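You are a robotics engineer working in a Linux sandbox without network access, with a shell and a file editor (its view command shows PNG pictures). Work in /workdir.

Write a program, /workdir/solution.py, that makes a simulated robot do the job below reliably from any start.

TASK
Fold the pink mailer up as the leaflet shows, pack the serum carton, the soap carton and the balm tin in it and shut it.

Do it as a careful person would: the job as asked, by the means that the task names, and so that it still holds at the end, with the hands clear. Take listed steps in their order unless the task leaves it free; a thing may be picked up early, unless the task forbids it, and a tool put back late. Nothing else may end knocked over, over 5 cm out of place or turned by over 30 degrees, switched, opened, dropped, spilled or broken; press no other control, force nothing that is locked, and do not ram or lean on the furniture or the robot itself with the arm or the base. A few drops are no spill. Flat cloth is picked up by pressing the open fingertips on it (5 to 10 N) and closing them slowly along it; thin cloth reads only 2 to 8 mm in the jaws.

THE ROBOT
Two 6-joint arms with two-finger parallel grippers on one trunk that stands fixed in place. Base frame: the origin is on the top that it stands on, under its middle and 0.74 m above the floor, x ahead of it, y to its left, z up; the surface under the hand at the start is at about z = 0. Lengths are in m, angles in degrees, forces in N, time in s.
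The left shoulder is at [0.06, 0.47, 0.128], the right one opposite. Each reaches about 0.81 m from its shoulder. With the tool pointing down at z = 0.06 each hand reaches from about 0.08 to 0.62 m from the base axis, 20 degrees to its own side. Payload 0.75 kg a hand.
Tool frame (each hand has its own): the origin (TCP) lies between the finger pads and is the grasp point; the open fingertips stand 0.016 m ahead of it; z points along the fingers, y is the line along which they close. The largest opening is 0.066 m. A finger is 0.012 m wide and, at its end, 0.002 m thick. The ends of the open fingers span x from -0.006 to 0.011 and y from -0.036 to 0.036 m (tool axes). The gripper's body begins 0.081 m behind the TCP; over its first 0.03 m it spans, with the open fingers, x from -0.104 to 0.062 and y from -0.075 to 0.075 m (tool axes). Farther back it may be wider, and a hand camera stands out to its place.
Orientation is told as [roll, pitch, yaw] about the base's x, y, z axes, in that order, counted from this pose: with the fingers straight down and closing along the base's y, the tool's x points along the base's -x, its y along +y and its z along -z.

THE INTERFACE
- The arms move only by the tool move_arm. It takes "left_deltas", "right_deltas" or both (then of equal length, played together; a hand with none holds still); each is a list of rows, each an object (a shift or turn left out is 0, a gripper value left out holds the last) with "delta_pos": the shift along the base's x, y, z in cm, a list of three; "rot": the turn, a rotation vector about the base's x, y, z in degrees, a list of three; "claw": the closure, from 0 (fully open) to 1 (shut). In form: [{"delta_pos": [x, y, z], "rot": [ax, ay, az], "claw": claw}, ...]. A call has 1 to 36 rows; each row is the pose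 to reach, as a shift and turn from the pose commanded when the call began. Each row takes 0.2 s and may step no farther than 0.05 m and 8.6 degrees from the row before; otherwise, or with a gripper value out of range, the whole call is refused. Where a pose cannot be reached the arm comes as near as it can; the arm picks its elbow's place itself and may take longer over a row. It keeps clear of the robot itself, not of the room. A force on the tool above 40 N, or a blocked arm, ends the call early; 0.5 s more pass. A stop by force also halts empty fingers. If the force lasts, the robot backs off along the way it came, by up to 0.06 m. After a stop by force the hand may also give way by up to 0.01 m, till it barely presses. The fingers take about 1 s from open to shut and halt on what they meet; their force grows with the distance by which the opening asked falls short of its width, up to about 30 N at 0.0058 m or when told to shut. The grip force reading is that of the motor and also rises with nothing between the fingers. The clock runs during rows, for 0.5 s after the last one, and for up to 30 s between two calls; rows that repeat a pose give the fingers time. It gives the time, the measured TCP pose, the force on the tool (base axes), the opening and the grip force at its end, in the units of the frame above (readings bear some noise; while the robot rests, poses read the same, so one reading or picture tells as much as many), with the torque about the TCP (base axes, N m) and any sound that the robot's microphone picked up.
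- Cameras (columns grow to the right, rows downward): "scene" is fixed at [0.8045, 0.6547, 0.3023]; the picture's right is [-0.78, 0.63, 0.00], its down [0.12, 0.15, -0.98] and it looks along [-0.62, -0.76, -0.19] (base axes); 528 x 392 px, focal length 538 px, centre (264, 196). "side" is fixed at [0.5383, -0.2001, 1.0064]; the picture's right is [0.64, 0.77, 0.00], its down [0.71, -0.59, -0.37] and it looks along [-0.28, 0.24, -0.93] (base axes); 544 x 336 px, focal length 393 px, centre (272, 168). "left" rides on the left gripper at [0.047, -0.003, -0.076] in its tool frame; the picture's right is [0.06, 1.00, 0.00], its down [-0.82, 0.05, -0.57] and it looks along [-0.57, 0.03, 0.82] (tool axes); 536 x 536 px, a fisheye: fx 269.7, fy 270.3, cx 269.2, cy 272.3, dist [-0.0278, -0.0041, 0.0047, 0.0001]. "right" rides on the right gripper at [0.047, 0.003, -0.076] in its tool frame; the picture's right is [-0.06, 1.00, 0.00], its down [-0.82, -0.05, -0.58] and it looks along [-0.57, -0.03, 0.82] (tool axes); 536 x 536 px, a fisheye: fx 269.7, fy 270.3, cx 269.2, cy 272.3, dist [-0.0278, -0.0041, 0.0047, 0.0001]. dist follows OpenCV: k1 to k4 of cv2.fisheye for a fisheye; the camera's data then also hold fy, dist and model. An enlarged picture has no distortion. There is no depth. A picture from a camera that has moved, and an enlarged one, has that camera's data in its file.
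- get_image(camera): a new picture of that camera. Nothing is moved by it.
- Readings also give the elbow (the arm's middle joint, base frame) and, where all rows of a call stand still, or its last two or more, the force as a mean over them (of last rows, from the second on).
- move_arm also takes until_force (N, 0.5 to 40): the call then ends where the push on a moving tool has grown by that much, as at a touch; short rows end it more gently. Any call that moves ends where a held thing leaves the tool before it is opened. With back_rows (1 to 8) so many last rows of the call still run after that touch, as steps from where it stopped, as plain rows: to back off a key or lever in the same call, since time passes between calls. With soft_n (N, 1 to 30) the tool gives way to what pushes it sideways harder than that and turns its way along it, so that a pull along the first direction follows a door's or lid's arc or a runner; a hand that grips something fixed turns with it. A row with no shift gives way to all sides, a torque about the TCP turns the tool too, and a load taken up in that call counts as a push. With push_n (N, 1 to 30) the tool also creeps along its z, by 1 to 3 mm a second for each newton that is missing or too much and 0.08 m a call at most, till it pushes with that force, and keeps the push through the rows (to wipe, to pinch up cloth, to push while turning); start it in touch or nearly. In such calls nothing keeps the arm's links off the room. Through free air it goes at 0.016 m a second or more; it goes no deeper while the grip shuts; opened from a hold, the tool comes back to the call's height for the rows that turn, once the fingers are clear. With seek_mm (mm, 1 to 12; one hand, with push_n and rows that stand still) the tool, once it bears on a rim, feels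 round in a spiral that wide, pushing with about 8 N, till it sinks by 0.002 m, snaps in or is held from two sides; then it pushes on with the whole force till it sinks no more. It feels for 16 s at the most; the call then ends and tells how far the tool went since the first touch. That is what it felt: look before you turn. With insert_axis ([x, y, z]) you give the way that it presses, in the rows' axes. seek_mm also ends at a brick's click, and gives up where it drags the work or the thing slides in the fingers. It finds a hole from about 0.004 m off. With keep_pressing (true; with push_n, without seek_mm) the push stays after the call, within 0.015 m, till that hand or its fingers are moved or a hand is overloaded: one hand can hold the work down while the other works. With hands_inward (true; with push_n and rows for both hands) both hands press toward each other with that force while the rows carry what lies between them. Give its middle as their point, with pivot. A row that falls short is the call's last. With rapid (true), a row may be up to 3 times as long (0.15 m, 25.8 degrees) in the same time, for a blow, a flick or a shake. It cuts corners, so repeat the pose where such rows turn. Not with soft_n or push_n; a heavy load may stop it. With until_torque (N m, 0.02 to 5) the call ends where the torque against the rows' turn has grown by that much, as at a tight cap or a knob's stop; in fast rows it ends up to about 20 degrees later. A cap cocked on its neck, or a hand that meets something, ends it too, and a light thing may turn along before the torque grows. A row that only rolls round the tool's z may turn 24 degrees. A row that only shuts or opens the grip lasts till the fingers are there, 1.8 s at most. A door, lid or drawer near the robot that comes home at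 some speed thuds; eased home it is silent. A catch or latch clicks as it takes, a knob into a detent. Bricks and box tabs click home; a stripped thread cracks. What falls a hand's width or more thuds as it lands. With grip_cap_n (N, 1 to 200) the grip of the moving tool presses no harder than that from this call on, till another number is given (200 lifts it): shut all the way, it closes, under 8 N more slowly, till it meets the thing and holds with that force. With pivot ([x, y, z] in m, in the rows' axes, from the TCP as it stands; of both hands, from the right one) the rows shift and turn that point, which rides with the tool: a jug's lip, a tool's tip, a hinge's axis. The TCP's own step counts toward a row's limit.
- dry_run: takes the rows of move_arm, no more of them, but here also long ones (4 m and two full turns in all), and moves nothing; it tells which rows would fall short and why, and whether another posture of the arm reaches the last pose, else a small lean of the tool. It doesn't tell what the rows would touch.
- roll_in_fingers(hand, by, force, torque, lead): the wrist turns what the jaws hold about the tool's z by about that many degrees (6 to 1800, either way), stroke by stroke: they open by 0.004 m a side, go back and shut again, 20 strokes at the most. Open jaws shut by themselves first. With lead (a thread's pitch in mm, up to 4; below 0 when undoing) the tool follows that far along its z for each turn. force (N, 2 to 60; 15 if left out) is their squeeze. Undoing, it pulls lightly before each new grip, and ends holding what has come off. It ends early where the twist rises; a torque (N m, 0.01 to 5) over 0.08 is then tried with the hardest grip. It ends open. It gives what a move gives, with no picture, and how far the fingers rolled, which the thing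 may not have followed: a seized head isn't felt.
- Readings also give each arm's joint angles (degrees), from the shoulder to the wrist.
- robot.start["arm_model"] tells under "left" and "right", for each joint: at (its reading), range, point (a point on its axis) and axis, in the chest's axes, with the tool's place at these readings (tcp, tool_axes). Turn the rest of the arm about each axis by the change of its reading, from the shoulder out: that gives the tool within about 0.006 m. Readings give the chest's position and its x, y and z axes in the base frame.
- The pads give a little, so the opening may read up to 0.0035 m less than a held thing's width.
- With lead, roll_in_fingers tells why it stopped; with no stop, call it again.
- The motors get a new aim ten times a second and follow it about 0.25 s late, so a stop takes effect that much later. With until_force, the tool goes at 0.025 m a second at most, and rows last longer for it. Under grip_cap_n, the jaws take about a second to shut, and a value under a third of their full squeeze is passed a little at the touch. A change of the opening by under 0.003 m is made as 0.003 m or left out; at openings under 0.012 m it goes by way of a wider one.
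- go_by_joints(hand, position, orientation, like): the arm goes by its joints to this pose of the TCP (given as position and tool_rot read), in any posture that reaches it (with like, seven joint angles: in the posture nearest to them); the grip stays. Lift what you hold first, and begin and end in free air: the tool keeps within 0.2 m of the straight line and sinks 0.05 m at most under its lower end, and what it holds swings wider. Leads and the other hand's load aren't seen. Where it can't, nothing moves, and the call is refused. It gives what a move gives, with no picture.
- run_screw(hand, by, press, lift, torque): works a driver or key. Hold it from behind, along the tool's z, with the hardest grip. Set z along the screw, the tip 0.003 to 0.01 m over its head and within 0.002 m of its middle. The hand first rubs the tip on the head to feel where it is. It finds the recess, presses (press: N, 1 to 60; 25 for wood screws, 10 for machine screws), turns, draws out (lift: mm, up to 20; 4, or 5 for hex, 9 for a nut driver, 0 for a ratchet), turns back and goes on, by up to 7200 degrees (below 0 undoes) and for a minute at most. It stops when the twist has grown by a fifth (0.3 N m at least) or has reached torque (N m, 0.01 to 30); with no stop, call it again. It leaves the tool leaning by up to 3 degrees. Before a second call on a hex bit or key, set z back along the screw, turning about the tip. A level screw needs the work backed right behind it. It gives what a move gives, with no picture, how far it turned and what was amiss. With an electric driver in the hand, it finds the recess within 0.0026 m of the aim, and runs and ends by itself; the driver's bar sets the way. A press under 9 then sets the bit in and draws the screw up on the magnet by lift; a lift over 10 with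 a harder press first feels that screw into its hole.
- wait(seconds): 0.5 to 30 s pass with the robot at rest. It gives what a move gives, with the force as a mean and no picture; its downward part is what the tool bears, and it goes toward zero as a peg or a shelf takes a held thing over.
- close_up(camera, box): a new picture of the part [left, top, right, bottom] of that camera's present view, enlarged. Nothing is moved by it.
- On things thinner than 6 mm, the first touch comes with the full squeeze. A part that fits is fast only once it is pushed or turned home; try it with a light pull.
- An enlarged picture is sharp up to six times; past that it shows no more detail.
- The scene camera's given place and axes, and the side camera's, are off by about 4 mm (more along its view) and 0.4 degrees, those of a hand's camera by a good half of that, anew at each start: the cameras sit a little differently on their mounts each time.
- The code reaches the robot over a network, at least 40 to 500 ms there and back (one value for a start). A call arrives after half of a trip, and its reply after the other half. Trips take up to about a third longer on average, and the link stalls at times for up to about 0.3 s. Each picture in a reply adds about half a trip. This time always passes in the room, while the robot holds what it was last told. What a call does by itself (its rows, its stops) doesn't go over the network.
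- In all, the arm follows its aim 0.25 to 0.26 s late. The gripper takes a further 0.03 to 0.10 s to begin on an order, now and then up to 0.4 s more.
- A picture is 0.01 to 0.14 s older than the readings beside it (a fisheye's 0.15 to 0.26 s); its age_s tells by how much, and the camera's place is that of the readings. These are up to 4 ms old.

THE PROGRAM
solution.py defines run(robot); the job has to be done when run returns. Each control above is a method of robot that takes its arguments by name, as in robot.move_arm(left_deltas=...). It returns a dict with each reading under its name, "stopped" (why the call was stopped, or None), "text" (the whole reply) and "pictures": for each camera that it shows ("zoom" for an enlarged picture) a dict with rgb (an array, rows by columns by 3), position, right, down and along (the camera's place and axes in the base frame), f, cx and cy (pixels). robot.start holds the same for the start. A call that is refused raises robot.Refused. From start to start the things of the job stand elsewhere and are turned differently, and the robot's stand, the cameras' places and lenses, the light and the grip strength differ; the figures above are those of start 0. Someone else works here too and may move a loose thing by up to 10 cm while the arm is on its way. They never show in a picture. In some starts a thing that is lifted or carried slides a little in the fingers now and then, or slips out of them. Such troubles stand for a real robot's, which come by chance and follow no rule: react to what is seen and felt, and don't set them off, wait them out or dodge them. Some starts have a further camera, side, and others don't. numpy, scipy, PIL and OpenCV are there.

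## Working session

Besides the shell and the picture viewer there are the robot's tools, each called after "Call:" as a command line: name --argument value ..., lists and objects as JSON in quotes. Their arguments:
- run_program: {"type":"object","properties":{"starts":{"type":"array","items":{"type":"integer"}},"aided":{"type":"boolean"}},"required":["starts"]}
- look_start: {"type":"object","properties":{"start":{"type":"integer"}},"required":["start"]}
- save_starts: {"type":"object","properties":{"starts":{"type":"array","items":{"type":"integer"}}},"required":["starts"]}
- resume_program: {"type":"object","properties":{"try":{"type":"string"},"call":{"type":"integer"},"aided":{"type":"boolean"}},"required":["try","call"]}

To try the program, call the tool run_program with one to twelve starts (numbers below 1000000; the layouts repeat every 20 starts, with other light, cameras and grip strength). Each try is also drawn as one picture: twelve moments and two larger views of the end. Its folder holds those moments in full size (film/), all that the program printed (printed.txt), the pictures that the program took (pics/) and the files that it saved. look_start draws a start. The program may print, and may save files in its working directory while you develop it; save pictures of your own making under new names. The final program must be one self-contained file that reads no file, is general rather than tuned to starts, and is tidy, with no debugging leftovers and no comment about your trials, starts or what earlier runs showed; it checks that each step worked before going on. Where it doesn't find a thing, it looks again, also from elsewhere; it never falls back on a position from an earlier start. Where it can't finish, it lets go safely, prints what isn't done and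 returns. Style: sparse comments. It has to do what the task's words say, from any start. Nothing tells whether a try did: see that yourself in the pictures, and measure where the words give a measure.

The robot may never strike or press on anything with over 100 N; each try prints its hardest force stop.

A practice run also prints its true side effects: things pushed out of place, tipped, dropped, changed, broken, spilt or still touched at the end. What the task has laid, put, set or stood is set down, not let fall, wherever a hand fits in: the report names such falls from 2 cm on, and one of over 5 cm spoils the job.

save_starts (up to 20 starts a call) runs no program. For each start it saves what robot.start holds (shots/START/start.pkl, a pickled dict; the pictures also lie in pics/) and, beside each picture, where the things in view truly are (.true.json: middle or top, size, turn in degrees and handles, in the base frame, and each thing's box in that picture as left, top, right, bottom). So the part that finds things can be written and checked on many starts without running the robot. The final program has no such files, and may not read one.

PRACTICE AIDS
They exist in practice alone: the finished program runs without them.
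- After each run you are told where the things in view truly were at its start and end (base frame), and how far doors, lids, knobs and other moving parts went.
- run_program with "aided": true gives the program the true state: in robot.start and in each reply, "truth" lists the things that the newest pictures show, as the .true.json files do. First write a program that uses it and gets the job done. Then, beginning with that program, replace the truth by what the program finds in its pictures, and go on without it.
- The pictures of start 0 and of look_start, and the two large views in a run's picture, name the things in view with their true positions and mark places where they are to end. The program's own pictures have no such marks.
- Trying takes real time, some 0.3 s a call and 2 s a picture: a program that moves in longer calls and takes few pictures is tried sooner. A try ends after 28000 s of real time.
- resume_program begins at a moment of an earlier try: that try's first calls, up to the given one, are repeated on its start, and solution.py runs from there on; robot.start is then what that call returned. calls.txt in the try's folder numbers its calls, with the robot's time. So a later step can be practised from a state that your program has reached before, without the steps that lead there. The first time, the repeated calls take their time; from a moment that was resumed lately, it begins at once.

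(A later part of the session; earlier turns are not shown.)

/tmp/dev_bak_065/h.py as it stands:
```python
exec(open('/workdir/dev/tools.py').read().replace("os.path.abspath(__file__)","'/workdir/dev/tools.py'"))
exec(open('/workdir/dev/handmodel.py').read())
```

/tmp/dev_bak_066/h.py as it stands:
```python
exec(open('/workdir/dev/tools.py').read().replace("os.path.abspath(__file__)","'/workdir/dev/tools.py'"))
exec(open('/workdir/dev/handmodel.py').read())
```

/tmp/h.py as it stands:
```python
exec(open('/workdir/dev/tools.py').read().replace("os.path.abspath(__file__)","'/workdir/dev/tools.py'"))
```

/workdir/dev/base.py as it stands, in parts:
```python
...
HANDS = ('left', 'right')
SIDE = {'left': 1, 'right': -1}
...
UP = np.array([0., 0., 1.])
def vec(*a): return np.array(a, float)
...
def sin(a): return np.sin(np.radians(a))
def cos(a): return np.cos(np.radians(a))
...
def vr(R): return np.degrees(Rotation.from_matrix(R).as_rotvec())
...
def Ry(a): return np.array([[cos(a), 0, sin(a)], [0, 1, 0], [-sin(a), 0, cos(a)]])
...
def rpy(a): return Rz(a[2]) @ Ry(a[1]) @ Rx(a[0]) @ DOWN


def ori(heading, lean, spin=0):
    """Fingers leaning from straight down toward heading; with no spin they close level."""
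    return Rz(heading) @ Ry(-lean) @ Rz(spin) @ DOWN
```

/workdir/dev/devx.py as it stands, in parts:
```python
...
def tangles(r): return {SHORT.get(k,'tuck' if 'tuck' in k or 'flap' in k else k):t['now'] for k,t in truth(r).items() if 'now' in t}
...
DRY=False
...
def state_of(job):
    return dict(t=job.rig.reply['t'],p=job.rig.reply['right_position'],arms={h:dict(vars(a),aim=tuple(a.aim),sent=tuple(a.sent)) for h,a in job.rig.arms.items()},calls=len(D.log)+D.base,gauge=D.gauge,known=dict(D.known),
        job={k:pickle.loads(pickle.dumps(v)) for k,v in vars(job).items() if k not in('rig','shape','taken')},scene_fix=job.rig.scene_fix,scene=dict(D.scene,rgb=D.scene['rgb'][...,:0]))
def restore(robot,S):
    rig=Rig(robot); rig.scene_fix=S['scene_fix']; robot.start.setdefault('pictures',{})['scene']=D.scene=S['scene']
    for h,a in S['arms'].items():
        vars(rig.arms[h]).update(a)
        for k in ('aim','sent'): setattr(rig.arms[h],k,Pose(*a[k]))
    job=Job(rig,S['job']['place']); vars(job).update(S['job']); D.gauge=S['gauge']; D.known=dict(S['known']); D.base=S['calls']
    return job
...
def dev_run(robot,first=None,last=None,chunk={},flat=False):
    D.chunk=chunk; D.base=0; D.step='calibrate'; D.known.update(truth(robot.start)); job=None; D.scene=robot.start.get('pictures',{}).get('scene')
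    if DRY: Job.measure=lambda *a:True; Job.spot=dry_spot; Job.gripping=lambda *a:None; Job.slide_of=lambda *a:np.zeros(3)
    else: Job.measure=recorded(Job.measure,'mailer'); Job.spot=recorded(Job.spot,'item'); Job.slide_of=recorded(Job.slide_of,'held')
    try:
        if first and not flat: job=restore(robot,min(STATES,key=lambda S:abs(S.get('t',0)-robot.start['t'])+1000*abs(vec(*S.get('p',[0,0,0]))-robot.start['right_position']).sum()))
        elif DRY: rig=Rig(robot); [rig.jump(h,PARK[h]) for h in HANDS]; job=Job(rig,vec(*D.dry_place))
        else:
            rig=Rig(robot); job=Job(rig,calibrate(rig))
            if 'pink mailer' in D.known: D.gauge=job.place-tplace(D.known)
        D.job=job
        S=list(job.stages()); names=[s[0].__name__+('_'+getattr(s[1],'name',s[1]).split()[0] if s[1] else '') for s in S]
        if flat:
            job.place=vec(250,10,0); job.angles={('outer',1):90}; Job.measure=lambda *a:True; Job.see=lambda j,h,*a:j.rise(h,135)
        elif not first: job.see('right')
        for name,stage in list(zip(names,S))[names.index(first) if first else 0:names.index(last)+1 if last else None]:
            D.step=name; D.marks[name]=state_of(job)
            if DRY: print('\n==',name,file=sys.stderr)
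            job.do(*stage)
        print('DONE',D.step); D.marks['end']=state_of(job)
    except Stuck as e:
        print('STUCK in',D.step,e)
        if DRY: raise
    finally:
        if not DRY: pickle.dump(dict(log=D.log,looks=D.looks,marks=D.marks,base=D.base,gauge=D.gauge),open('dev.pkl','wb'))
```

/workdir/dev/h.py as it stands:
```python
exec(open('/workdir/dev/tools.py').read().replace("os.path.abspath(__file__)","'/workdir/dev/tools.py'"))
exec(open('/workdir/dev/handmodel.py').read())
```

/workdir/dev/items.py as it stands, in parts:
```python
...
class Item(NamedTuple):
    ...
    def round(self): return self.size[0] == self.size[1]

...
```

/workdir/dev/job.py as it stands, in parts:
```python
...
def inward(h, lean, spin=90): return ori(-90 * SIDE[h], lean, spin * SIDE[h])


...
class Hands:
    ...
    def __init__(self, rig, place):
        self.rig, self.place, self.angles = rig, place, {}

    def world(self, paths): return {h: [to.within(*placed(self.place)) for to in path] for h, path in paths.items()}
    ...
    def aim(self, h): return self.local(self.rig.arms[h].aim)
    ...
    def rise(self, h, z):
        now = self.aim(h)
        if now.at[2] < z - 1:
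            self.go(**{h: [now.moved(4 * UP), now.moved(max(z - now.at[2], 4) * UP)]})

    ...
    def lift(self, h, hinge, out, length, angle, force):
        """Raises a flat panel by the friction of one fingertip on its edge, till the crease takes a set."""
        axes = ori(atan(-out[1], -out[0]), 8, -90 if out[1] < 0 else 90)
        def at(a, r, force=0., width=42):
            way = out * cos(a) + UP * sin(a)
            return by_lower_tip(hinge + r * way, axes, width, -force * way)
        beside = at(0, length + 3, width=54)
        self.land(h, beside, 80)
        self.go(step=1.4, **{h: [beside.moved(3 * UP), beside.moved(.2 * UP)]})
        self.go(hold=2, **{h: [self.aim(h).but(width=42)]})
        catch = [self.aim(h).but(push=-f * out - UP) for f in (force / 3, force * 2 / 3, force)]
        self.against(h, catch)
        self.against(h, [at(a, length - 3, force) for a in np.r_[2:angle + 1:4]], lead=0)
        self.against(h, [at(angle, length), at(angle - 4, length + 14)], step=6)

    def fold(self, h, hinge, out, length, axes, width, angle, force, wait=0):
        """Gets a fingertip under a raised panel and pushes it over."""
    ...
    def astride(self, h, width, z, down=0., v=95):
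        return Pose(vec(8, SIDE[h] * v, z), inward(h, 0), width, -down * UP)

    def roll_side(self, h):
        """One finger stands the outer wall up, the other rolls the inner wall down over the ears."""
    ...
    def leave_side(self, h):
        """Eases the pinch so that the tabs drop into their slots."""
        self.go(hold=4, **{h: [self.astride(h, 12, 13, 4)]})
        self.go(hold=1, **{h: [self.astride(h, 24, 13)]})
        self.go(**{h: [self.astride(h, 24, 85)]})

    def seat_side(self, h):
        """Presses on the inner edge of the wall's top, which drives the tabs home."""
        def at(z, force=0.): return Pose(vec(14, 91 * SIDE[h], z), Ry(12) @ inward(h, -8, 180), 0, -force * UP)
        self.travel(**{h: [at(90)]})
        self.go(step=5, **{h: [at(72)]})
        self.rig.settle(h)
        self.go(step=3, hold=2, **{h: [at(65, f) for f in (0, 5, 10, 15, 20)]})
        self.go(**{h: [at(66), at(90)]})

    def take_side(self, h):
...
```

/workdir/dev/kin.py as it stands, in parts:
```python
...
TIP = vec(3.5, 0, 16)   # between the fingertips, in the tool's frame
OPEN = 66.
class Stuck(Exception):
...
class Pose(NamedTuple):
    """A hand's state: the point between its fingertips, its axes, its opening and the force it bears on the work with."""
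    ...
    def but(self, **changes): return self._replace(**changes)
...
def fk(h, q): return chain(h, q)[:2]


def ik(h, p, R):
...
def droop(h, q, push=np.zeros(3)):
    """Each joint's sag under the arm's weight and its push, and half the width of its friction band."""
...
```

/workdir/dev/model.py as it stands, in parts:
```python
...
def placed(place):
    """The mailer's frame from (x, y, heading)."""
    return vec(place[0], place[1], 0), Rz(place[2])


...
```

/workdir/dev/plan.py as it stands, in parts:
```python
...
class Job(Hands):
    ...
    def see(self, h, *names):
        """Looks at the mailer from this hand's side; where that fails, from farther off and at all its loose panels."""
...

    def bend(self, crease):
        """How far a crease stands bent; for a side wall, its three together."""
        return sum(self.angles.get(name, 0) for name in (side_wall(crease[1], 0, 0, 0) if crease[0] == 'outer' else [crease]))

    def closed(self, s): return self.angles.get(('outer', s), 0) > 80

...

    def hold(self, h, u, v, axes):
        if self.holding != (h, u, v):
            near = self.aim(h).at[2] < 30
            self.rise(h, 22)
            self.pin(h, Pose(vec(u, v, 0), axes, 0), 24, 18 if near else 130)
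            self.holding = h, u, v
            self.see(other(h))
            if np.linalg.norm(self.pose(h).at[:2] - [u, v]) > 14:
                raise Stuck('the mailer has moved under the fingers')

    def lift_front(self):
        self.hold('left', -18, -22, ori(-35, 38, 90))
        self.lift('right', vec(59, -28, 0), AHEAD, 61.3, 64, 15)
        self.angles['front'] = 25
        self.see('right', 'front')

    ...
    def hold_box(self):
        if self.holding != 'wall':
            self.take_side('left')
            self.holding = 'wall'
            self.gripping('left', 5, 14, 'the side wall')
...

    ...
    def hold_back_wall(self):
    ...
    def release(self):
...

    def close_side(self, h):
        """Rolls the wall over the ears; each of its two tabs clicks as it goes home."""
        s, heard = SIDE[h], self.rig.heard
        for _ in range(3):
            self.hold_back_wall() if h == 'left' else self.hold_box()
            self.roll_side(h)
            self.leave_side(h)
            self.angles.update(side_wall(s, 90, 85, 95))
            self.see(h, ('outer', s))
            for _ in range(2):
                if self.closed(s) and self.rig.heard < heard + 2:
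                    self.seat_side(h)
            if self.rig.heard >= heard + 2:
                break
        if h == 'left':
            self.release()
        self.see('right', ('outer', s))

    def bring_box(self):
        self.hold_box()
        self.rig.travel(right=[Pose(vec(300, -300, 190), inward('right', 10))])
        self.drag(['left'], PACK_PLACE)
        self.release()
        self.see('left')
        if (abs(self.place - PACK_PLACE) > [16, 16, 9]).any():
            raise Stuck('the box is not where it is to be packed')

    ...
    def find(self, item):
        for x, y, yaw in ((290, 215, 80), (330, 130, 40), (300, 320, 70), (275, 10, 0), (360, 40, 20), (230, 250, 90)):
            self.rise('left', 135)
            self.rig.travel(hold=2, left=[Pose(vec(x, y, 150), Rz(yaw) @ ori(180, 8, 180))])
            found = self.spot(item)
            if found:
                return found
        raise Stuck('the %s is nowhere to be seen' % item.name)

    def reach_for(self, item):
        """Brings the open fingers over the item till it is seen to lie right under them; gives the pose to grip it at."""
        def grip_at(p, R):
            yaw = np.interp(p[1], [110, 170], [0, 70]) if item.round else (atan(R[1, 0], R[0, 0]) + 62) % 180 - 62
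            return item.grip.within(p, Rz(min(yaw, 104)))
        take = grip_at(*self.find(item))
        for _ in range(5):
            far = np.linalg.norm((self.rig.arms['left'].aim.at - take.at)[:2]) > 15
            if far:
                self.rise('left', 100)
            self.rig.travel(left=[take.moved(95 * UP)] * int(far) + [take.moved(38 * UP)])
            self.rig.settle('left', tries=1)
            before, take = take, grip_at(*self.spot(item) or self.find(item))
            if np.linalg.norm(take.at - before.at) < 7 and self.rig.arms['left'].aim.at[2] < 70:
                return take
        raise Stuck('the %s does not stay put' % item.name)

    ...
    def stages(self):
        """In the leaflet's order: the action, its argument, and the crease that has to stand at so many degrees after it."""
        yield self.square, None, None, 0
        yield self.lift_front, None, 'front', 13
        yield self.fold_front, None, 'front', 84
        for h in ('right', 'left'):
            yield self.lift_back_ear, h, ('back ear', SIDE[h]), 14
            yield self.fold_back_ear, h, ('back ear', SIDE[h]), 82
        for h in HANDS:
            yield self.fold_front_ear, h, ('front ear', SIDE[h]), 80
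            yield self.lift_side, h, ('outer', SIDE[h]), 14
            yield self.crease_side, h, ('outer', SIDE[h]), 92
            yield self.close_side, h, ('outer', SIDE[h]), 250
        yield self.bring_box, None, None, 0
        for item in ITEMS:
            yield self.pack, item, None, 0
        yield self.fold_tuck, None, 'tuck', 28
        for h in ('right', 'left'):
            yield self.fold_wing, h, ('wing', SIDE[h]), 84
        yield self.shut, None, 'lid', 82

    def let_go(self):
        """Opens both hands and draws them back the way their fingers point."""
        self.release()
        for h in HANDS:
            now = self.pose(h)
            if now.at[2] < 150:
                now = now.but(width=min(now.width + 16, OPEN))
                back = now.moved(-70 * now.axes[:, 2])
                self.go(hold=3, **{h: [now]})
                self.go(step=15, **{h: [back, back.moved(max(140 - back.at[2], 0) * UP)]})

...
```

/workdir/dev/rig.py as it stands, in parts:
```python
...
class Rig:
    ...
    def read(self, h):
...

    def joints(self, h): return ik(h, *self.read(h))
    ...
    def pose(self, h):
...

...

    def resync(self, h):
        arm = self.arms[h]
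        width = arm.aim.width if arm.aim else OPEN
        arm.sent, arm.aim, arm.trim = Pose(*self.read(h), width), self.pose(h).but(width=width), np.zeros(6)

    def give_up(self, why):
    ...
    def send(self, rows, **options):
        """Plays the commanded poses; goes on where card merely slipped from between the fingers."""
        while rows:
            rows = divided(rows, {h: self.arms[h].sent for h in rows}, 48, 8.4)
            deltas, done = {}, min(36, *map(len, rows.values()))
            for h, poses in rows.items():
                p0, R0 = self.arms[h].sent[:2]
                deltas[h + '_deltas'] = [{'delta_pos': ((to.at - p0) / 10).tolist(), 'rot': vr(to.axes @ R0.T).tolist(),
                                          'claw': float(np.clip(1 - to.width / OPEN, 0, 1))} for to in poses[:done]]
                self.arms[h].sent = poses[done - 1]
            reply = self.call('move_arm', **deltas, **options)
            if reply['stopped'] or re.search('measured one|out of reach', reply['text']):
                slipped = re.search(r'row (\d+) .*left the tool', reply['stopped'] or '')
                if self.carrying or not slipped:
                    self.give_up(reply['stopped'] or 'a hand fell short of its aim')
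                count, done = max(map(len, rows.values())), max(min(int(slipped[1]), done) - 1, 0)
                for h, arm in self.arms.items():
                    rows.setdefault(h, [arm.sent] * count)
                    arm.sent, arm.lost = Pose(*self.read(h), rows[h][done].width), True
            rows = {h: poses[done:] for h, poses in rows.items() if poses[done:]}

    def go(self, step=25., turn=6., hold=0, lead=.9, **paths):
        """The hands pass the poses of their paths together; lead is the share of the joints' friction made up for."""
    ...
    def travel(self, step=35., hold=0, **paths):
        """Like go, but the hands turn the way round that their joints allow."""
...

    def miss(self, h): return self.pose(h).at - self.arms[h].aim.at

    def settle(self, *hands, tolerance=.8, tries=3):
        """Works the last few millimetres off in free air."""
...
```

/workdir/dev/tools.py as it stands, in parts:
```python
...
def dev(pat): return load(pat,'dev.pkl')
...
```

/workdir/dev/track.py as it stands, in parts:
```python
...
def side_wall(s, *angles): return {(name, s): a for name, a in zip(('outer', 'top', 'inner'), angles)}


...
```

```bash
cd /workdir && python3 - <<'E'
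import re
def sub(f,a,b):
    s=open('dev/'+f).read(); assert s.count(a)==1,(f,a,s.count(a)); open('dev/'+f,'w').write(s.replace(a,b))
sub('rig.py','''    def miss(self, h)''','''    def limit_grip(self, h, force=200): self.send({h: [self.arms[h].sent] * 2}, grip_cap_n=force)
    def miss(self, h)''')
sub('job.py','''        """Eases the pinch so that the tabs drop into their slots."""
        self.go(hold=4, **{h: [self.astride(h, 12, 13, 4)]})
        self.go(hold=1, **{h: [self.astride(h, 24, 13)]})
        self.go(**{h: [self.astride(h, 24, 85)]})

    def seat_side(self, h):
        """Presses on the inner edge of the wall's top, which drives the tabs home."""
        def at(z, force=0.): return Pose(vec(14, 91 * SIDE[h], z), Ry(12) @ inward(h, -8, 180), 0, -force * UP)
        self.travel(**{h: [at(90)]})
        self.go(step=5, **{h: [at(72)]})
        self.rig.settle(h)
        self.go(step=3, hold=2, **{h: [at(65, f) for f in (0, 5, 10, 15, 20)]})
        self.go(**{h: [at(66), at(90)]})
''','''        """Bears down while the pinch eases, so that the slipping fingers draw the tabs into their slots."""
        self.go(**{h: [self.astride(h, 0, 13, down) for down in (10, 15)]})
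        for force in (15, 10, 6):
            self.rig.limit_grip(h, force)
        self.go(hold=1, **{h: [self.astride(h, 16, 13, 8), self.astride(h, 24, 13)]})
        self.rig.limit_grip(h)
        self.go(**{h: [self.astride(h, 24, 85)]})

    def seat_side(self, s):
        """Presses on the inner edge of the wall's top, which drives the tabs home."""
        def at(z, force=0.): return Pose(vec(14, 91 * s, z), Ry(12) @ inward('right', 8 * s, 180), 0, -force * UP)
        self.travel(right=[at(125), at(90)])
        self.go(step=5, right=[at(72)])
        self.rig.settle('right')
        self.go(step=3, hold=2, right=[at(65, f) for f in (0, 5, 10, 15, 20)])
        self.go(right=[at(66), at(90)])
''')
sub('job.py','''        """Raises a flat panel by the friction of one fingertip on its edge, till the crease takes a set."""
''','''        """Raises a flat panel by the friction of one fingertip on its edge, till the crease takes a set."""
        force *= self.effort
''')
sub('job.py','''        self.rig, self.place, self.angles = rig, place, {}
''','''        self.rig, self.place, self.angles, self.effort = rig, place, {}, 1.
''')
sub('plan.py','''    def hold(self, h, u, v, axes):''','''    def hold(self, h, u, v, axes, force=24):''')
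sub('plan.py','''Pose(vec(u, v, 0), axes, 0), 24, 18''','''Pose(vec(u, v, 0), axes, 0), force, 18''')
sub('plan.py','''    def lift_front(self):
        self.hold('left', -18, -22, ori(-35, 38, 90))''','''    def hold_for_front(self): self.hold('left', -18, -22, ori(-35, 38, 90), 20)

    def lift_front(self):
        self.hold_for_front()''')
sub('plan.py','''        self.hold('left', -18, -22, ori(-35, 38, 90))
        self.fold(''','''        self.hold_for_front()
        self.fold(''')
s=open('dev/plan.py').read(); a=s.index('    def close_side(self, h):'); b=s.index('    def bring_box')
s=s[:a]+'''    def close_side(self, h):
        s = SIDE[h]
        self.hold_back_wall() if h == 'left' else self.hold_box()
        self.rig.heard = 0
        self.roll_side(h)
        self.leave_side(h)
        self.angles.update(side_wall(s, 90, 85, 95))
        self.see(h, ('outer', s))

    def lock_side(self, h):
        """Each of the wall's two tabs clicks as it goes home; if they do not, the wall is rolled over again."""
        s = SIDE[h]
        for _ in range(3):
            if self.closed(s):
                if h == 'left':
                    self.release()
                    self.see('right')
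                self.seat_side(s)
                self.see('right', ('outer', s))
                if self.closed(s) and self.rig.heard >= 2:
                    return
            self.close_side(h)
        raise Stuck('the tabs do not go home')

'''+s[b:]
s=s.replace('''            yield self.close_side, h, ('outer', SIDE[h]), 250
''','''            yield self.close_side, h, ('outer', SIDE[h]), 250
            yield self.lock_side, h, None, 0
''')
s=s.replace('''        for _ in range(5):
            try:
                if why:''','''        for attempt in range(6):
            self.effort = 1 + .07 * attempt
            try:
                if why:''')
s=s.replace('''            now = self.pose(h)
            if now.at[2] < 150:''','''            self.rig.limit_grip(h)
            now = self.pose(h)
            if now.at[2] < 150:''')
open('dev/plan.py','w').write(s)
sub('devx.py','''scene_fix=job.rig.scene_fix,''','''scene_fix=job.rig.scene_fix,heard=job.rig.heard,''')
sub('devx.py','''rig.scene_fix=S['scene_fix'];''','''rig.scene_fix=S['scene_fix']; rig.heard=S.get('heard',0);''')
E
cat dev/sim.py | head -40
```

```text
# offline dry run of solution.py against an ideal robot: catches exceptions, reach and hand-to-hand clearance
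import sys,pickle,os,io,contextlib
os.makedirs('/tmp/dry',exist_ok=True); os.chdir('/tmp/dry')
exec(compile(open('/workdir/solution.py').read(),'/workdir/solution.py','exec'))
exec(open('/workdir/dev/handmodel.py').read())
start=pickle.load(open('/workdir/runs/023_start4/log.pkl','rb'))[0][2]; D.dry_place=eval(os.environ.get('PLACE','279,-128,4'))
if 'STATES' in globals(): STATES=STATES[:1]; STATE=STATES[0]
OVER=True; WHERE=[]
class Ideal:
    class Refused(Exception): pass
    def __init__(s):
        s.plan={}; s.done=0; s.start=start; s.n=0; s.t=0; s.rig=None; s.key=None; s.tree=None
        s.cmd={h:(1000*vec(*start[h+'_position']),rpy(start[h+'_tool_rot'])) for h in HANDS}; s.w={h:66. for h in HANDS}
        if 'STATE' in globals():
            s.cmd={h:STATE['arms'][h]['sent'][:2] for h in HANDS}; s.w={h:STATE['arms'][h]['sent'][2] for h in HANDS}; s.start=s.reply()
    def reply(s):
        r=dict(start,t=s.t,stopped=None,text='')
        for h in HANDS:
            p,R=s.cmd[h]
            if s.rig:
                q=ik(h,p,R); a=s.rig.arms[h]; sag,band=droop(h,q,a.aim.push); p,R=fk(h,q+sag-a.way*band*.9-a.trim)
            r[h+'_position']=list(p/1000); r[h+'_tool_rot']=list(Rotation.from_matrix(R@DOWN).as_euler('xyz',degrees=True)); r[h+'_grip_width']=s.w[h]/1000
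        return r
    def move_arm(s,left_deltas=None,right_deltas=None,**k):
        s.n+=1; base=dict(s.cmd); worst=(99,0); near={}; low={}; items={}
        job=JOB[0] if JOB else None; key=job and (tuple(job.angles.items()),tuple(job.place))
        if job and key!=s.key: s.key=key; X,s.names=panel_points(job.angles,job.place); s.tree=cKDTree(X) if len(X) else None
        for i in range(len(left_deltas or right_deltas)):
            for h,d in (('left',left_deltas),('right',right_deltas)):
                if d: s.cmd[h]=(base[h][0]+10*vec(*d[i]['delta_pos']),rv(d[i]['rot'])@base[h][1]); s.w[h]=66*(1-d[i]['claw'])
            s.t+=.2
            true={}
            for h in HANDS:
                q=ik(h,*s.cmd[h]); a=s.rig.arms[h]; push=(s.plan[h][s.done+i].push if h in s.plan and s.done+i<len(s.plan[h]) else a.aim.push)
                true[h]=fk(h,q+droop(h,q,push)[0]+a.offset); true[h]=(true[h][0]-a.low*UP,true[h][1])
            worst=min(worst,(clearance({h:Pose(p+R@TIP,R,s.w[h]) for h,(p,R) in true.items()}),i))
            for h,(p,R) in true.items():
                P=hand_points(h,Pose(p+R@TIP,R,s.w[h])); body=((P-p-R@TIP)@R[:,2]<-70)
                m=(P[:,1]>138)&(P[:,0]>160)&(P[:,0]<385)
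                if m.any() and 'pack' not in WHERE and D.step[:6] not in('fold_t','fold_w','shut'): items[h]=min(items.get(h,99),P[m,2].min())
```

```bash
cd /workdir && python3 - <<'E'
def sub(f,a,b):
    s=open('dev/'+f).read(); assert s.count(a)==1,(f,a,s.count(a)); open('dev/'+f,'w').write(s.replace(a,b))
sub('devx.py','''    if DRY: Job.measure=lambda *a:True;''','''    if DRY: _seat=Job.seat_side; Job.seat_side=lambda j,s:(_seat(j,s),setattr(j.rig,'heard',2))
    if DRY: Job.measure=lambda *a:True;''')
E
./mk '' && python3 dev/sim.py 2>&1 | sed -n '/== close_side_left/,/== bring/p' | cut -c1-200; sed -n 40,80p dev/sim.py
```

```text
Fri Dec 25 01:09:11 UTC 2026
== close_side_left
! 108 hold_back_wall/raise_back_wall right 1 from baea- row 0 at [-7.  4. -4.]
! 109 hold_back_wall/raise_back_wall right 0 from baea- row 1 at [-7.  4. -4.]
! 112 roll_side left 1 from in+ row 3 at [-12. -35. -16.]
! 113 roll_side left 1 from ou+ row 1 at [-12.  35. -16.]
! 114 roll_side left 1 from in+ row 1 at [ 19.  32. -44.]
! 115 roll_side/along_side left 1 from in+ row 4 at [-13.  28. -64.]
! 115 roll_side/along_side right 1 from baea- row 7 at [ 5. -0. -0.]
! 116 roll_side left 1 from in+ row 0 at [-30.  43. -56.]
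! 117 roll_side left 1 from frea+ row 8 at [-23.  -4. -40.]
! 118 leave_side left 1 from frea+ row 0 at [-23.  -4. -40.]
! 119 leave_side/limit_grip left 1 from in+ row 0 at [-13.  24. -68.]
! 120 leave_side/limit_grip left 1 from in+ row 0 at [-13.  24. -68.]
! 121 leave_side/limit_grip left 1 from in+ row 0 at [-13.  24. -68.]
! 122 leave_side left 1 from in+ row 0 at [ 23.  32. -56.]
! 123 leave_side/limit_grip left 2 from in+ row 0 at [-27.  36. -48.]
! 124 leave_side left 1 from in+ row 0 at [-30.  17. -56.]

== lock_side_left
! 127 release/leave_back_ear right 1 from baea- row 0 at [ 5. -0. -0.]
! 131 seat_side/travel/travel hands clear by 1 at row 19
! 132 seat_side right 1 from in+ row 3 at [ 2.  2. -0.]
! 132 seat_side hands clear by 1 at row 0
! 133 seat_side right 0 from in+ row 1 at [ 2.  0. -4.]
! 133 seat_side hands clear by 1 at row 0
! 134 seat_side right 1 from frea+ row 0 at [ 5.  0. -0.]
! 134 seat_side hands clear by 2 at row 2
! 135 see/rise hands clear by 0 at row 2
! 136 see/travel/travel hands clear by 7 at row 0

== fold_front_ear_right
! 139 hold_for_side/hold_box/take_side left 1 from ou+ row 0 at [ 2.  0. -4.]
! 140 hold_for_side/hold_box/take_side left 1 from ou+ row 0 at [ 2.  0. -4.]
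! 142 sweep_front_ear right 1 from frea- row 10 at [-10.   1. -12.]
! 145 crease_front_ear right 1 from frea- row 4 at [  6. -33.  -4.]
! 146 crease_front_ear right 1 from front row 2 at [  3.  -2. -16.]
! 146 crease_front_ear hands clear by 15 at row 2
! 148 crease_front_ear right 3 from frea- row 5 at [  9. -34. -12.]

== lift_side_right
! 156 lift left 1 from ou+ row 0 at [ 2.  0. -4.]
! 157 lift left 1 from ou+ row 17 at [ -8.   3. -32.]
! 158 lift left 1 from ou+ row 0 at [ 2.  0. -4.]

== crease_side_right
! 163 raise_side/along_side left 1 from ou+ row 0 at [ 2.  0. -4.]
! 163 raise_side/along_side right 1 from in- row 2 at [-18. -23. -28.]
! 164 raise_side/along_side left 1 from ou+ row 1 at [ 2.  0. -4.]
! 166 crease_top/along_side left 1 from ou+ row 0 at [ 2.  0. -4.]
! 167 crease_top/along_side left 1 from ou+ row 1 at [  9.   1. -12.]
! 168 crease_top/along_side left 1 from ou+ row 6 at [-10.   1. -12.]
! 169 crease_top/along_side left 1 from ou+ row 0 at [ 2.  0. -4.]

== close_side_right
! 173 roll_side right 0 from in- row 2 at [-2. 29. -4.]
! 174 roll_side right 1 from ou- row 0 at [ -4. -33. -12.]
! 175 roll_side right 2 from in- row 1 at [-21. -47. -36.]
! 176 roll_side/along_side left 1 from ou+ row 7 at [ 2.  0. -4.]
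! 176 roll_side/along_side right 1 from in- row 0 at [ 18. -49. -40.]
! 177 roll_side right 1 from in- row 3 at [  6. -43. -60.]
! 178 roll_side right 0 from in- row 1 at [ 24. -39. -64.]
! 179 leave_side right 1 from frea- row 0 at [-9.  6. -8.]
! 180 leave_side/limit_grip right 1 from frea- row 0 at [-9.  6. -8.]
! 181 leave_side/limit_grip right 1 from frea- row 0 at [-9.  6. -8.]
! 182 leave_side/limit_grip right 1 from frea- row 0 at [-9.  6. -8.]
! 183 leave_side right 1 from in- row 2 at [ 24. -18. -80.]
! 184 leave_side/limit_grip right 1 from in- row 0 at [ 24. -18. -80.]
! 185 leave_side right 0 from in- row 0 at [  4. -32. -36.]

== lock_side_right
! 189 seat_side right 3 from to- row 3 at [ 2. -0.  0.]
! 190 seat_side right 1 from ou- row 5 at [-7.  4. -4.]
! 191 seat_side right 4 from to- row 0 at [-2.  2.  0.]

== bring_box
                if m.any() and 'pack' not in WHERE and D.step[:6] not in('fold_t','fold_w','shut'): items[h]=min(items.get(h,99),P[m,2].min())
                low[h]=min(low.get(h,99),P[body,2].min())
                if s.tree is not None and (left_deltas if h=='left' else right_deltas):
                    d,k=s.tree.query(P,distance_upper_bound=30); a=d.argmin()
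                    if d[a]<near.get(h,(5,))[0]: near[h]=(d[a],sname(s.names[k[a]]),i,(P[a]-p-R@TIP)@R)
        s.done+=i+1
        for h,v in near.items(): print('!',s.n,'/'.join(WHERE[-3:]),h,'%.0f from %s row %d at'%v[:3],v[3].round(),file=sys.stderr)
        for h,v in low.items():
            if v<8: print('!',s.n,'/'.join(WHERE[-3:]),h,'body at z %.0f'%v,file=sys.stderr)
        for h,v in items.items():
            if v<48: print('!',s.n,'/'.join(WHERE[-3:]),h,'over the items at z %.0f'%v,file=sys.stderr)
        s.t+=.5
        if worst[0]<15: print('!',s.n,'/'.join(WHERE[-3:]),'hands clear by %.0f at row %d'%worst,file=sys.stderr)
        return s.reply()
    def go_by_joints(s,hand,position,orientation): s.n+=1; s.cmd[hand]=(1000*vec(*position),rpy(orientation)); return s.reply()
    def wait(s,seconds): s.n+=1; s.t+=seconds; return s.reply()
    def get_image(s,camera): s.n+=1; return s.reply()
    def close_up(s,camera,box): s.n+=1; r=s.reply(); r['pictures']={'zoom':r['pictures'][camera]}; return r
_i=Rig.__init__
def _init(self,robot): _i(self,robot); robot.rig=self
Rig.__init__=_init
JOB=[]
_h=Hands.__init__
def _hinit(self,*a): _h(self,*a); JOB[:]=[self]
Hands.__init__=_hinit
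_g=Rig.go
def _go(self,step=25.,turn=6.,hold=0,lead=.9,**paths):
    self.robot.plan=divided(paths,{h:self.arms[h].aim for h in paths},step,turn); self.robot.done=0
    r=_g(self,step,turn,hold,lead,**paths); self.robot.plan={}; return r
Rig.go=_go
DRY=True
_c=Rig.call
def _cc(self,name,**a):
    WHERE[:]=[f.name for f in traceback.extract_stack() if f.filename.endswith('solution.py') and f.name not in('<lambda>','send','go','<module>','run','dev_run','until','against','do','_chunked')][1:]
    return _c(self,name,**a)
Rig.call=_cc
R=Ideal()
with contextlib.redirect_stdout(io.StringIO()): run(R)
print('\ndry ok',R.n,'calls',round(R.t),'s')
```

```bash
cd /workdir && python3 - <<'E'
def sub(f,a,b):
    s=open('dev/'+f).read(); assert s.count(a)==1,(f,a,s.count(a)); open('dev/'+f,'w').write(s.replace(a,b))
sub('plan.py','''                    self.release()
                    self.see('right')
                self.seat''','''                    self.make_room('left')
                    self.release()
                    self.see('right')
                self.seat''')
sub('plan.py','''        self.rig.travel(right=[Pose(vec(300, -300, 190), inward('right', 10))])
''','''        self.make_room('right')
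''')
sub('plan.py','''    def bend(self, crease):''','''    def make_room(self, h):
        self.rise(h, 135)
        self.rig.travel(**{h: [Pose(vec(300, 220 * SIDE[h] - 80, 190), inward(h, 10))]})

    def bend(self, crease):''')
E
./mk '' && python3 dev/sim.py 2>&1 | grep -E "clear|body|dry|Error|Stuck|lid|seat"; ./mk 'first="close_side_right",last="lock_side_right"' '067_start67' close_side_right
```

```text
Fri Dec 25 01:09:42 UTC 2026
! 25 hold_beside/hold/rise left body at z 8
! 64 fold hands clear by 13 at row 20
! 65 fold hands clear by 15 at row 0
! 133 seat_side right 1 from in+ row 3 at [ 2.  2. -0.]
! 134 seat_side right 0 from in+ row 1 at [ 2.  0. -4.]
! 135 seat_side right 1 from frea+ row 0 at [ 5.  0. -0.]
! 147 crease_front_ear hands clear by 15 at row 2
! 190 seat_side right 3 from to- row 3 at [ 2. -0.  0.]
! 191 seat_side right 1 from ou- row 5 at [-7.  4. -4.]
! 192 seat_side right 4 from to- row 0 at [-2.  2.  0.]
! 250 pinch_wing right 1 from lid row 0 at [-28.   5. -52.]
! 262 pinch_wing left 1 from lid row 0 at [-3. -6. -8.]
! 268 shut_lid/travel/travel right 0 from tuck row 23 at [  5. -23.  -0.]
! 269 shut_lid/both left 1 from back row 1 at [-2.  4. -4.]
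! 269 shut_lid/both right 0 from tuck row 10 at [  4. -35. -32.]
! 270 shut_lid/both left 1 from back row 22 at [-7.  4. -4.]
! 270 shut_lid/both right 0 from tuck row 11 at [-31.  42. -64.]
! 271 shut_lid/both left 1 from back row 0 at [-2.  4. -4.]
! 272 shut_lid/both left 1 from back row 0 at [-2.  4. -4.]
! 273 shut_lid/both left 1 from back row 0 at [-2.  4. -4.]
! 273 shut_lid/both right 3 from tuck row 4 at [ -33.   75. -112.]
dry ok 276 calls 619 s
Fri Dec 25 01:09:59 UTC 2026/workdir/runs/067_start67 resume at call 291
```

Call:
resume_program --try "067_start67" --call 291 --aided true

```text
start 67: the program ran to its end; ended at 605 s after 28 calls; force stops 0; side effects: mailer right side is still touched; mailer right inner is still touched; picture: runs/068_start67/film.png
truly, at the start (base frame, m): pink mailer middle [0.25, -0.119, 0.002], turned 95.0 degrees; serum carton middle [0.215, 0.195, 0.024], turned 114.0 degrees; pink mailer inside top [0.246, -0.119, 0.003], turned 95.0 degrees; soap carton middle [0.279, 0.224, 0.02], turned 107.0 degrees; balm tin middle [0.35, 0.244, 0.02], turned 111.0 degrees; pink mailer right outer wall middle [0.239, 0.009, 0.002], turned to -0.0 degrees (shut 90.0, open 0.0); pink mailer right front ear middle [0.327, 0.009, 0.002], turned to -0.0 degrees (shut 90.0, open 0.0); pink mailer right wall top middle [0.236, 0.043, 0.002], turned to 0.0 degrees (shut 90.0, open 0.0); pink mailer front wall middle [0.339, -0.111, 0.002], turned to 0.0 degrees (shut 90.0, open 0.0); pink mailer right inner wall middle [0.233, 0.076, 0.002], turned to 0.0 degrees (shut 90.0, open 0.0); pink mailer right back ear middle [0.152, -0.006, 0.002], turned to 0.0 degrees (shut 90.0, open 0.0); order board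 middle [0.282, 0.222, 0.005], turned 111.0 degrees; pink mailer back wall middle [0.161, -0.127, 0.002], turned to -0.0 degrees (shut 90.0, open 0.0); pink mailer left front ear middle [0.349, -0.232, 0.002], turned to -0.0 degrees (shut 90.0, open 0.0); pink mailer left outer wall middle [0.262, -0.248, 0.002], turned to -0.0 degrees (shut 90.0, open 0.0); pink mailer right lid wing middle [0.063, -0.026, 0.002], turned to 0.0 degrees (shut 90.0, open 0.0)
truly, at the end (base frame, m): pink mailer middle [0.269, -0.126, 0.005], turned 95.0 degrees; serum carton middle [0.215, 0.195, 0.024], turned 114.0 degrees; pink mailer inside top [0.265, -0.127, 0.006], turned 95.0 degrees; soap carton middle [0.279, 0.224, 0.02], turned 107.0 degrees; balm tin middle [0.35, 0.244, 0.02], turned 111.0 degrees; pink mailer right inner wall middle [0.262, -0.035, 0.039], turned to 100.3 degrees (shut 90.0, open 0.0); pink mailer right outer wall middle [0.262, -0.029, 0.038], turned to 89.7 degrees (shut 90.0, open 0.0); pink mailer right wall top middle [0.262, -0.033, 0.069], turned to 80.1 degrees (shut 90.0, open 0.0); pink mailer right front ear middle [0.295, -0.029, 0.036], turned to 89.5 degrees (shut 90.0, open 0.0); pink mailer right back ear middle [0.229, -0.035, 0.037], turned to 89.5 degrees (shut 90.0, open 0.0); pink mailer right lid wing middle [0.2, -0.025, 0.127], turned to -1.2 degrees (shut 90.0, open 0.0); pink mailer front wall middle [0.328, -0.122, 0.035], turned to 89.5 degrees (shut 90.0, open 0.0); pink mailer back wall middle [0.21, -0.132, 0.035], turned to 89.2 degrees (shut 90.0, open 0.0); pink mailer left lid wing middle [0.218, -0.243, 0.122], turned to 0.2 degrees (shut 90.0, open 0.0); pink mailer left wall top middle [0.277, -0.222, 0.063],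 turned to 94.9 degrees (shut 90.0, open 0.0); pink mailer lid middle [0.209, -0.134, 0.123], turned to -0.1 degrees (shut 90.0, open 0.0)
truly, parts that move: pink mailer right outer wall turns from 90 (shut) to 0 (open) degrees: -0 at the start, -0.1 to 91 on the way, 89.7 at the end; pink mailer right front ear turns from 90 (shut) to 0 (open) degrees: -0 at the start, -78.9 to 172 on the way, 89.5 at the end; pink mailer right wall top turns from 90 (shut) to 0 (open) degrees: 0 at the start, 0 to 99.3 on the way, 80.1 at the end; pink mailer front wall turns from 90 (shut) to 0 (open) degrees: 0 at the start, 0 to 161.4 on the way, 89.5 at the end; pink mailer right inner wall turns from 90 (shut) to 0 (open) degrees: 0 at the start, 0 to 109.6 on the way, 100.3 at the end; pink mailer right back ear turns from 90 (shut) to 0 (open) degrees: 0 at the start, 0 to 172 on the way, 89.5 at the end; pink mailer back wall turns from 90 (shut) to 0 (open) degrees: -0 at the start, -0 to 92.3 on the way, 89.2 at the end; pink mailer left front ear turns from 90 (shut) to 0 (open) degrees: -0 at the start, -78.9 to 172 on the way, 89.5 at the end
DONE lock_side_right
```

```bash
cd /workdir && cat > dev/tabs.py <<'E'
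exec(open('/workdir/dev/h.py').read())
for pat in sys.argv[1:]:
    d=dev(pat); A={}; print('==',pat); last=None
    for i,e in enumerate(d['log'],d['base']+1):
        A.update(tangles(e['reply'])); st=[f for f,_ in e['stack']]
        if e['name']=='move_arm' and ('leave_side' in st or 'seat_side' in st and st[-1] not in('settle',) or 'roll_side' in st and st[-1]=='roll_side' and e['pose']['left' if 'left_deltas' in e['args'] else 'right'][2]<14):
            h='left' if 'left_deltas' in e['args'] else 'right'; p,R=placed(e['place']); at=R.T@(e['pose'][h][0]-p); s=1 if at[1]>0 else -1
            o,t,n=[A.get((k,s),0) for k in ('outer','top','inner')]
            v=98+61.5*cos(o)+6*cos(o+t)+62.5*cos(o+t+n); z=1.5+61.5*sin(o)+6*sin(o+t)+62.5*sin(o+t+n); r=e['reply']
            if 'seat_side' in st and at[2]>70: continue
            print(i,st[-1][:10],h[0],at.round(),'F',vec(*r[h+'_wrist_force']).round(),'w%.1f g%.0f'%(1000*r[h+'_grip_width'],r[h+'_gripper_force']),o,t,n,'tab v %.1f z %.1f'%(v,z),'back',A.get('back'),'CLICK'*r['text'].count('click'),r['stopped'] and r['stopped'][:50] or '')
E
python3 dev/tabs.py 068_start67
```

```text
== 068_start67
298 roll_side r [  6. -94.  11.] F [-0.  1.  0.] w9.9 g0 89.7 79.0 101.1 tab v 92.2 z 1.7 back None  stopped in row 7 (right hand): the held thing left
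299 roll_side l [ 8. 95. 30.] F [ 0.  1. -1.] w8.3 g33 89.7 80.7 99.7 tab v 92.5 z 1.5 back None CLICKCLICK 
300 leave_side r [  7. -95.  12.] F [1. 4. 2.] w8.3 g26 89.9 80.2 100.2 tab v 92.5 z 1.5 back None  
301 limit_grip r [  6. -96.  12.] F [1. 2. 3.] w8.6 g17 90.0 80.2 100.2 tab v 92.5 z 1.5 back None  
302 limit_grip r [  6. -96.  12.] F [2. 3. 6.] w8.6 g11 90.0 80.2 100.2 tab v 92.5 z 1.5 back None  
303 limit_grip r [  6. -96.  12.] F [1. 2. 5.] w8.9 g6 89.9 80.2 100.2 tab v 92.5 z 1.5 back None  
304 leave_side r [  7. -96.  14.] F [-0.  0. -2.] w24.1 g0 89.6 80.2 99.0 tab v 91.2 z 1.6 back None  
305 limit_grip r [  7. -96.  15.] F [-0. -0. -1.] w24.1 g0 89.6 80.2 99.0 tab v 91.2 z 1.6 back None  
306 leave_side r [ 12. -92.  90.] F [ 0.  0. -1.] w24.1 g0 89.6 80.2 99.0 tab v 91.2 z 1.6 back None  
314 seat_side r [ 15. -91.  63.] F [ 2.  4. 27.] w0.0 g26 89.6 95.1 85.3 tab v 92.4 z 0.0 back 89.0  
```

```bash
cd /workdir && cat > /tmp/m3.py <<'E'
exec(open('/workdir/dev/h.py').read())
seen=0
for pat in ['068_start67']+['067_start6%d'%i for i in range(8)]:
    d=dev(pat); log=d['log']
    for i,e in enumerate(log):
        r=e['reply']
        if r.get('stopped'):
            print(pat,i+1+d['base'],r['stopped'])
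            if not seen: print(r['text'][:600]); seen=1
            if 'left the tool' in r['stopped']:
                for h in HANDS:
                    Y=Pose(*e['aim'][h]); q=ik(h,*Y.tool); sag,band=droop(h,q,Y.push); off=fk(h,q-sag)[0]-fk(h,q)[0]
                    print('   ',h,'moving' if h+'_deltas' in e['args'] else 'still','miss',e['pose'][h][0]-Y.at,'cmd-aim',off,'cmd-meas',off-(e['pose'][h][0]-Y.at))
                    for f in log[i+1:i+14]:
                        if f['name']=='go_by_joints' and f['args']['hand']==h: break
                        if h+'_deltas' in f['args'] and f['aim'][h][0][2]>70: print('        free miss',f['pose'][h][0]-f['aim'][h][0])
E
python3 /tmp/m3.py
```

```text
068_start67 298 stopped in row 7 (right hand): the held thing left the tool; the commanded pose is now the measured one
t: 573.4
left_position: [0.2708, -0.0301, 0.0422]
left_tool_rot: [2.6, -2.6, 1.1]
left_wrist_force: [-1.6, 0.9, 0.3]
left_wrist_torque: [-0.15, -0.12, 0.02]
left_grip_width: 0.0083
left_gripper_force: 33.0
left_joint angles: [68.3, 44.8, 0.0, 56.3, -3.3, 80.6, 70.1]
left_elbow: [0.154, 0.2339, 0.2992]
right_position: [0.2846, -0.2236, 0.0267]
right_tool_rot: [-2.2, 1.3, 3.0]
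right_wrist_force: [-0.1, 1.1, 0.5]
right_wrist_torque: [0.0, -0.01, 0.01]
right_grip_width: 0.0099
right_gripper_force: 0.4
right_joint angles: [48.0, 9.5, 0.0, 119.3, -0.8, 53.7, 45.4]
right_elbow: [0.132, -0.3899, 0.414
    left still miss [-3.4  5.3 -3. ] cmd-aim [3.1 2.4 1.5] cmd-meas [ 6.4 -2.9  4.5]
    right moving miss [-2.4  1.1 -2.2] cmd-aim [1.2 1.  2. ] cmd-meas [ 3.5 -0.1  4.2]
        free miss [3.7 3.6 4.7]
        free miss [3.4 3.8 5.6]
067_start60 220 stopped in row 7 (left hand): the held thing left the tool; the commanded pose is now the measured one
    left moving miss [-1.4 -0.2 -9.2] cmd-aim [ 0.9 -1.3  5.3] cmd-meas [ 2.3 -1.2 14.5]
        free miss [ 0.7 -4.4 12.4]
        free miss [ 1.9 -4.7 13.7]
    right still miss [ 0.7 -3.2 -7.7] cmd-aim [ 1.6 -5.7 -5.1] cmd-meas [ 0.8 -2.4  2.5]
        free miss [3.5 2.3 2.9]
        free miss [4.5 3.3 3.3]
067_start61 223 stopped in row 7 (left hand): the held thing left the tool; the commanded pose is now the measured one
    left moving miss [-4.2  1.2 -8.8] cmd-aim [ 1.  -1.3  5.5] cmd-meas [ 5.2 -2.6 14.3]
        free miss [ 1.7 -6.6 15.6]
        free miss [ 1.4 -6.4 13.5]
    right still miss [-0.8 -4.4 -8.1] cmd-aim [ 1.1 -5.8 -5.4] cmd-meas [ 1.9 -1.4  2.7]
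        free miss [0.5 3.8 4.3]
        free miss [1.7 4.  6.1]
067_start63 105 stopped in row 6 (left hand): the force on the tool passed its limit at 40 N (the readings are from after the stop); the commanded pose is now the measured one
067_start64 232 stopped in row 7 (left hand): the held thing left the tool; the commanded pose is now the measured one
    left moving miss [-2.6 -0.2 -7.6] cmd-aim [ 0.9 -1.3  5.3] cmd-meas [ 3.6 -1.1 12.9]
        free miss [ 2.6 -5.  10.8]
        free miss [ 3.  -5.8 13.1]
    right still miss [ 0.1 -1.9 -7.4] cmd-aim [ 1.3 -5.7 -5.2] cmd-meas [ 1.1 -3.8  2.1]
        free miss [1.6 3.3 5.4]
067_start65 86 stopped in row 7 (left hand): the force on the tool passed its limit at 40 N (the readings are from after the stop); the commanded pose is now the measured one
067_start66 219 stopped in row 7 (left hand): the held thing left the tool; the commanded pose is now the measured one
    left moving miss [-1.3 -1.6 -8. ] cmd-aim [ 0.9 -1.3  5.3] cmd-meas [ 2.2  0.3 13.3]
        free miss [ 1.2 -2.8 14.7]
        free miss [ 2.1 -3.8 11.7]
    right still miss [ 0.2 -4.4 -9. ] cmd-aim [ 1.3 -5.9 -5.5] cmd-meas [ 1.2 -1.5  3.5]
        free miss [3.5 2.8 5.3]
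067_start67 326 stopped in row 7 (right hand): the held thing left the tool; the commanded pose is now the measured one
    left still miss [-1.7  5.4 -2.8] cmd-aim [3.1 2.4 1.5] cmd-meas [ 4.8 -3.   4.4]
    right moving miss [-1.6 -1.  -4.2] cmd-aim [1.2 1.1 2. ] cmd-meas [2.8 2.1 6.3]
        free miss [3.1 2.7 5. ]
        free miss [2.7 2.3 4.8]
067_start67 524 stopped in row 12 (right hand): the force on the tool passed its limit at 48 N (the readings are from after the stop); the commanded pose is now the measured one
067_start67 542 stopped in row 12 (right hand): the force on the tool passed its limit at 50 N (the readings are from after the stop); the commanded pose is now the measured one
```

```bash
cd /workdir && cat > /tmp/m3.py <<'E'
exec(open('/workdir/dev/h.py').read())
for pat in ['068_start67']+['067_start6%d'%i for i in range(8)]:
    d=dev(pat); log=d['log']
    for i,e in enumerate(log):
        r=e['reply']
        if r.get('stopped'):
            print(pat,i+1+d['base'],r['stopped'][:70])
            for h in HANDS:
                q=ik(h,1000*vec(*r[h+'_position']),rpy(r[h+'_tool_rot'])); sag,band=droop(h,q); a,b=fk(h,q-sag),fk(h,q); off=a[0]+a[1]@TIP-b[0]-b[1]@TIP
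                M=[]
                for f in log[i+1:i+16]:
                    if f['name']=='go_by_joints' and f['args']['hand']==h: break
                    if h+'_deltas' in f['args'] and f['aim'][h][0][2]>60: M.append(np.r_[f['pose'][h][0]-f['aim'][h][0],vr(f['pose'][h][1]@f['aim'][h][1].T)])
                if M: print('   ',h,'sag',off,vr(a[1]@b[1].T),'miss',np.mean(M,0))
E
python3 /tmp/m3.py
```

```text
068_start67 298 stopped in row 7 (right hand): the held thing left the tool; the comma
    right sag [3.7 3.9 6.5] [ 1.  -0.9  0. ] miss [ 3.6  3.7  5.1  0.8 -0.8 -0.1]
067_start60 220 stopped in row 7 (left hand): the held thing left the tool; the comman
    left sag [ 2.6 -5.5 16. ] [-1.8 -0.8 -0. ] miss [ 1.3 -4.6 13.  -1.5 -0.7 -0.2]
    right sag [3.6 3.1 6.3] [ 0.9 -1.  -0. ] miss [ 4.   2.8  3.1  0.7 -0.9  0.1]
067_start61 223 stopped in row 7 (left hand): the held thing left the tool; the comman
    left sag [ 2.7 -5.2 16. ] [-1.8 -0.9 -0. ] miss [ 1.6 -6.5 14.5 -1.9 -0.9 -0. ]
    right sag [3.5 3.  6.5] [ 0.8 -1.  -0. ] miss [ 1.1  3.9  5.2  0.1 -0.7 -0.3]
067_start63 105 stopped in row 6 (left hand): the force on the tool passed its limit a
    left sag [ 1.5 -5.7 20.1] [-1.9 -0.6 -0.1] miss [ 3.7 -3.3 15.6 -1.1 -0.6 -0.5]
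    right sag [ 3.9  3.5 10.7] [ 1.  -1.1  0. ] miss [ 4.5  2.6  8.   0.7 -0.8 -0.1]
067_start64 232 stopped in row 7 (left hand): the held thing left the tool; the comman
    left sag [ 2.6 -5.4 16.2] [-1.8 -0.9 -0. ] miss [ 2.8 -5.4 11.9 -1.7 -0.7  0.2]
    right sag [3.6 3.2 6.4] [ 0.9 -1.  -0. ] miss [ 1.6  3.3  5.4  0.7 -0.1  0.2]
067_start65 86 stopped in row 7 (left hand): the force on the tool passed its limit a
    left sag [ 1.7 -5.9 19.8] [-1.9 -0.6 -0.1] miss [ 0.8 -5.8 14.  -1.6  0.  -0.1]
    right sag [ 3.9  3.6 11. ] [ 1.1 -1.2  0. ] miss [ 3.2  4.2  7.1  1.  -0.9  0.3]
067_start66 219 stopped in row 7 (left hand): the held thing left the tool; the comman
    left sag [ 2.7 -5.3 15.8] [-1.8 -0.9 -0. ] miss [ 1.6 -3.3 13.2 -1.5 -0.6  0.1]
    right sag [3.6 3.3 6.5] [ 0.9 -1.  -0. ] miss [ 3.5  2.8  5.3  0.4 -0.9  0.1]
067_start67 326 stopped in row 7 (right hand): the held thing left the tool; the comma
    right sag [3.7 3.9 6.5] [ 1.  -0.9  0. ] miss [ 2.9  2.5  4.9  0.8 -0.9  0. ]
067_start67 524 stopped in row 12 (right hand): the force on the tool passed its limit
    left sag [-0.  -3.7  9.8] [-1.4 -0.2 -0. ] miss [-0.8 -3.4  6.4 -1.1 -0.3 -0. ]
    right sag [ 1.9  4.  14.6] [ 1.8 -0.9 -0. ] miss [ 0.8  2.   5.7  0.6 -0.4  0.3]
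067_start67 542 stopped in row 12 (right hand): the force on the tool passed its limit
    left sag [ 0.9 -3.8 11.1] [-1.5 -0.5  0. ] miss [-0.6 -3.8  8.1 -1.  -0.2 -0.3]
    right sag [ 2.3  3.7 15.3] [ 1.7 -1.1 -0. ] miss [ 1.8  1.7  7.3  0.5 -0.6  0. ]
```

```bash
cd /workdir && python3 - <<'E'
def sub(f,a,b):
    s=open('dev/'+f).read(); assert s.count(a)==1,(f,a,s.count(a)); open('dev/'+f,'w').write(s.replace(a,b))
sub('rig.py','''    def resync(self, h):
        arm = self.arms[h]
        width = arm.aim.width if arm.aim else OPEN
        arm.sent, arm.aim, arm.trim = Pose(*self.read(h), width), self.pose(h).but(width=width), np.zeros(6)
''','''    def halted(self, h, width):
        """After a stop, the commanded pose is the measured one raised by most of the arm's sag."""
        q = self.joints(h)
        return Pose(*fk(h, q - .8 * droop(h, q)[0]), width)

    def resync(self, h):
        arm = self.arms[h]
        width = arm.aim.width if arm.aim else OPEN
        arm.sent, arm.aim, arm.trim = self.halted(h, width), self.pose(h).but(width=width), np.zeros(6)
''')
sub('rig.py','''Pose(*self.read(h), rows[h][done].width), True''','''self.halted(h, rows[h][done].width), True''')
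sub('plan.py','''((290, 215, 80), (330, 130, 40)''','''((265, 215, 80), (330, 130, 40)''')
E
./mk '' && python3 dev/sim.py 2>&1 | grep -E "clear|body|dry|Error|Stuck"
```

```text
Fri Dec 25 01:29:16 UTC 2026
! 25 hold_beside/hold/rise left body at z 8
! 64 fold hands clear by 13 at row 20
! 65 fold hands clear by 15 at row 0
! 147 crease_front_ear hands clear by 15 at row 2
dry ok 276 calls 620 s
```

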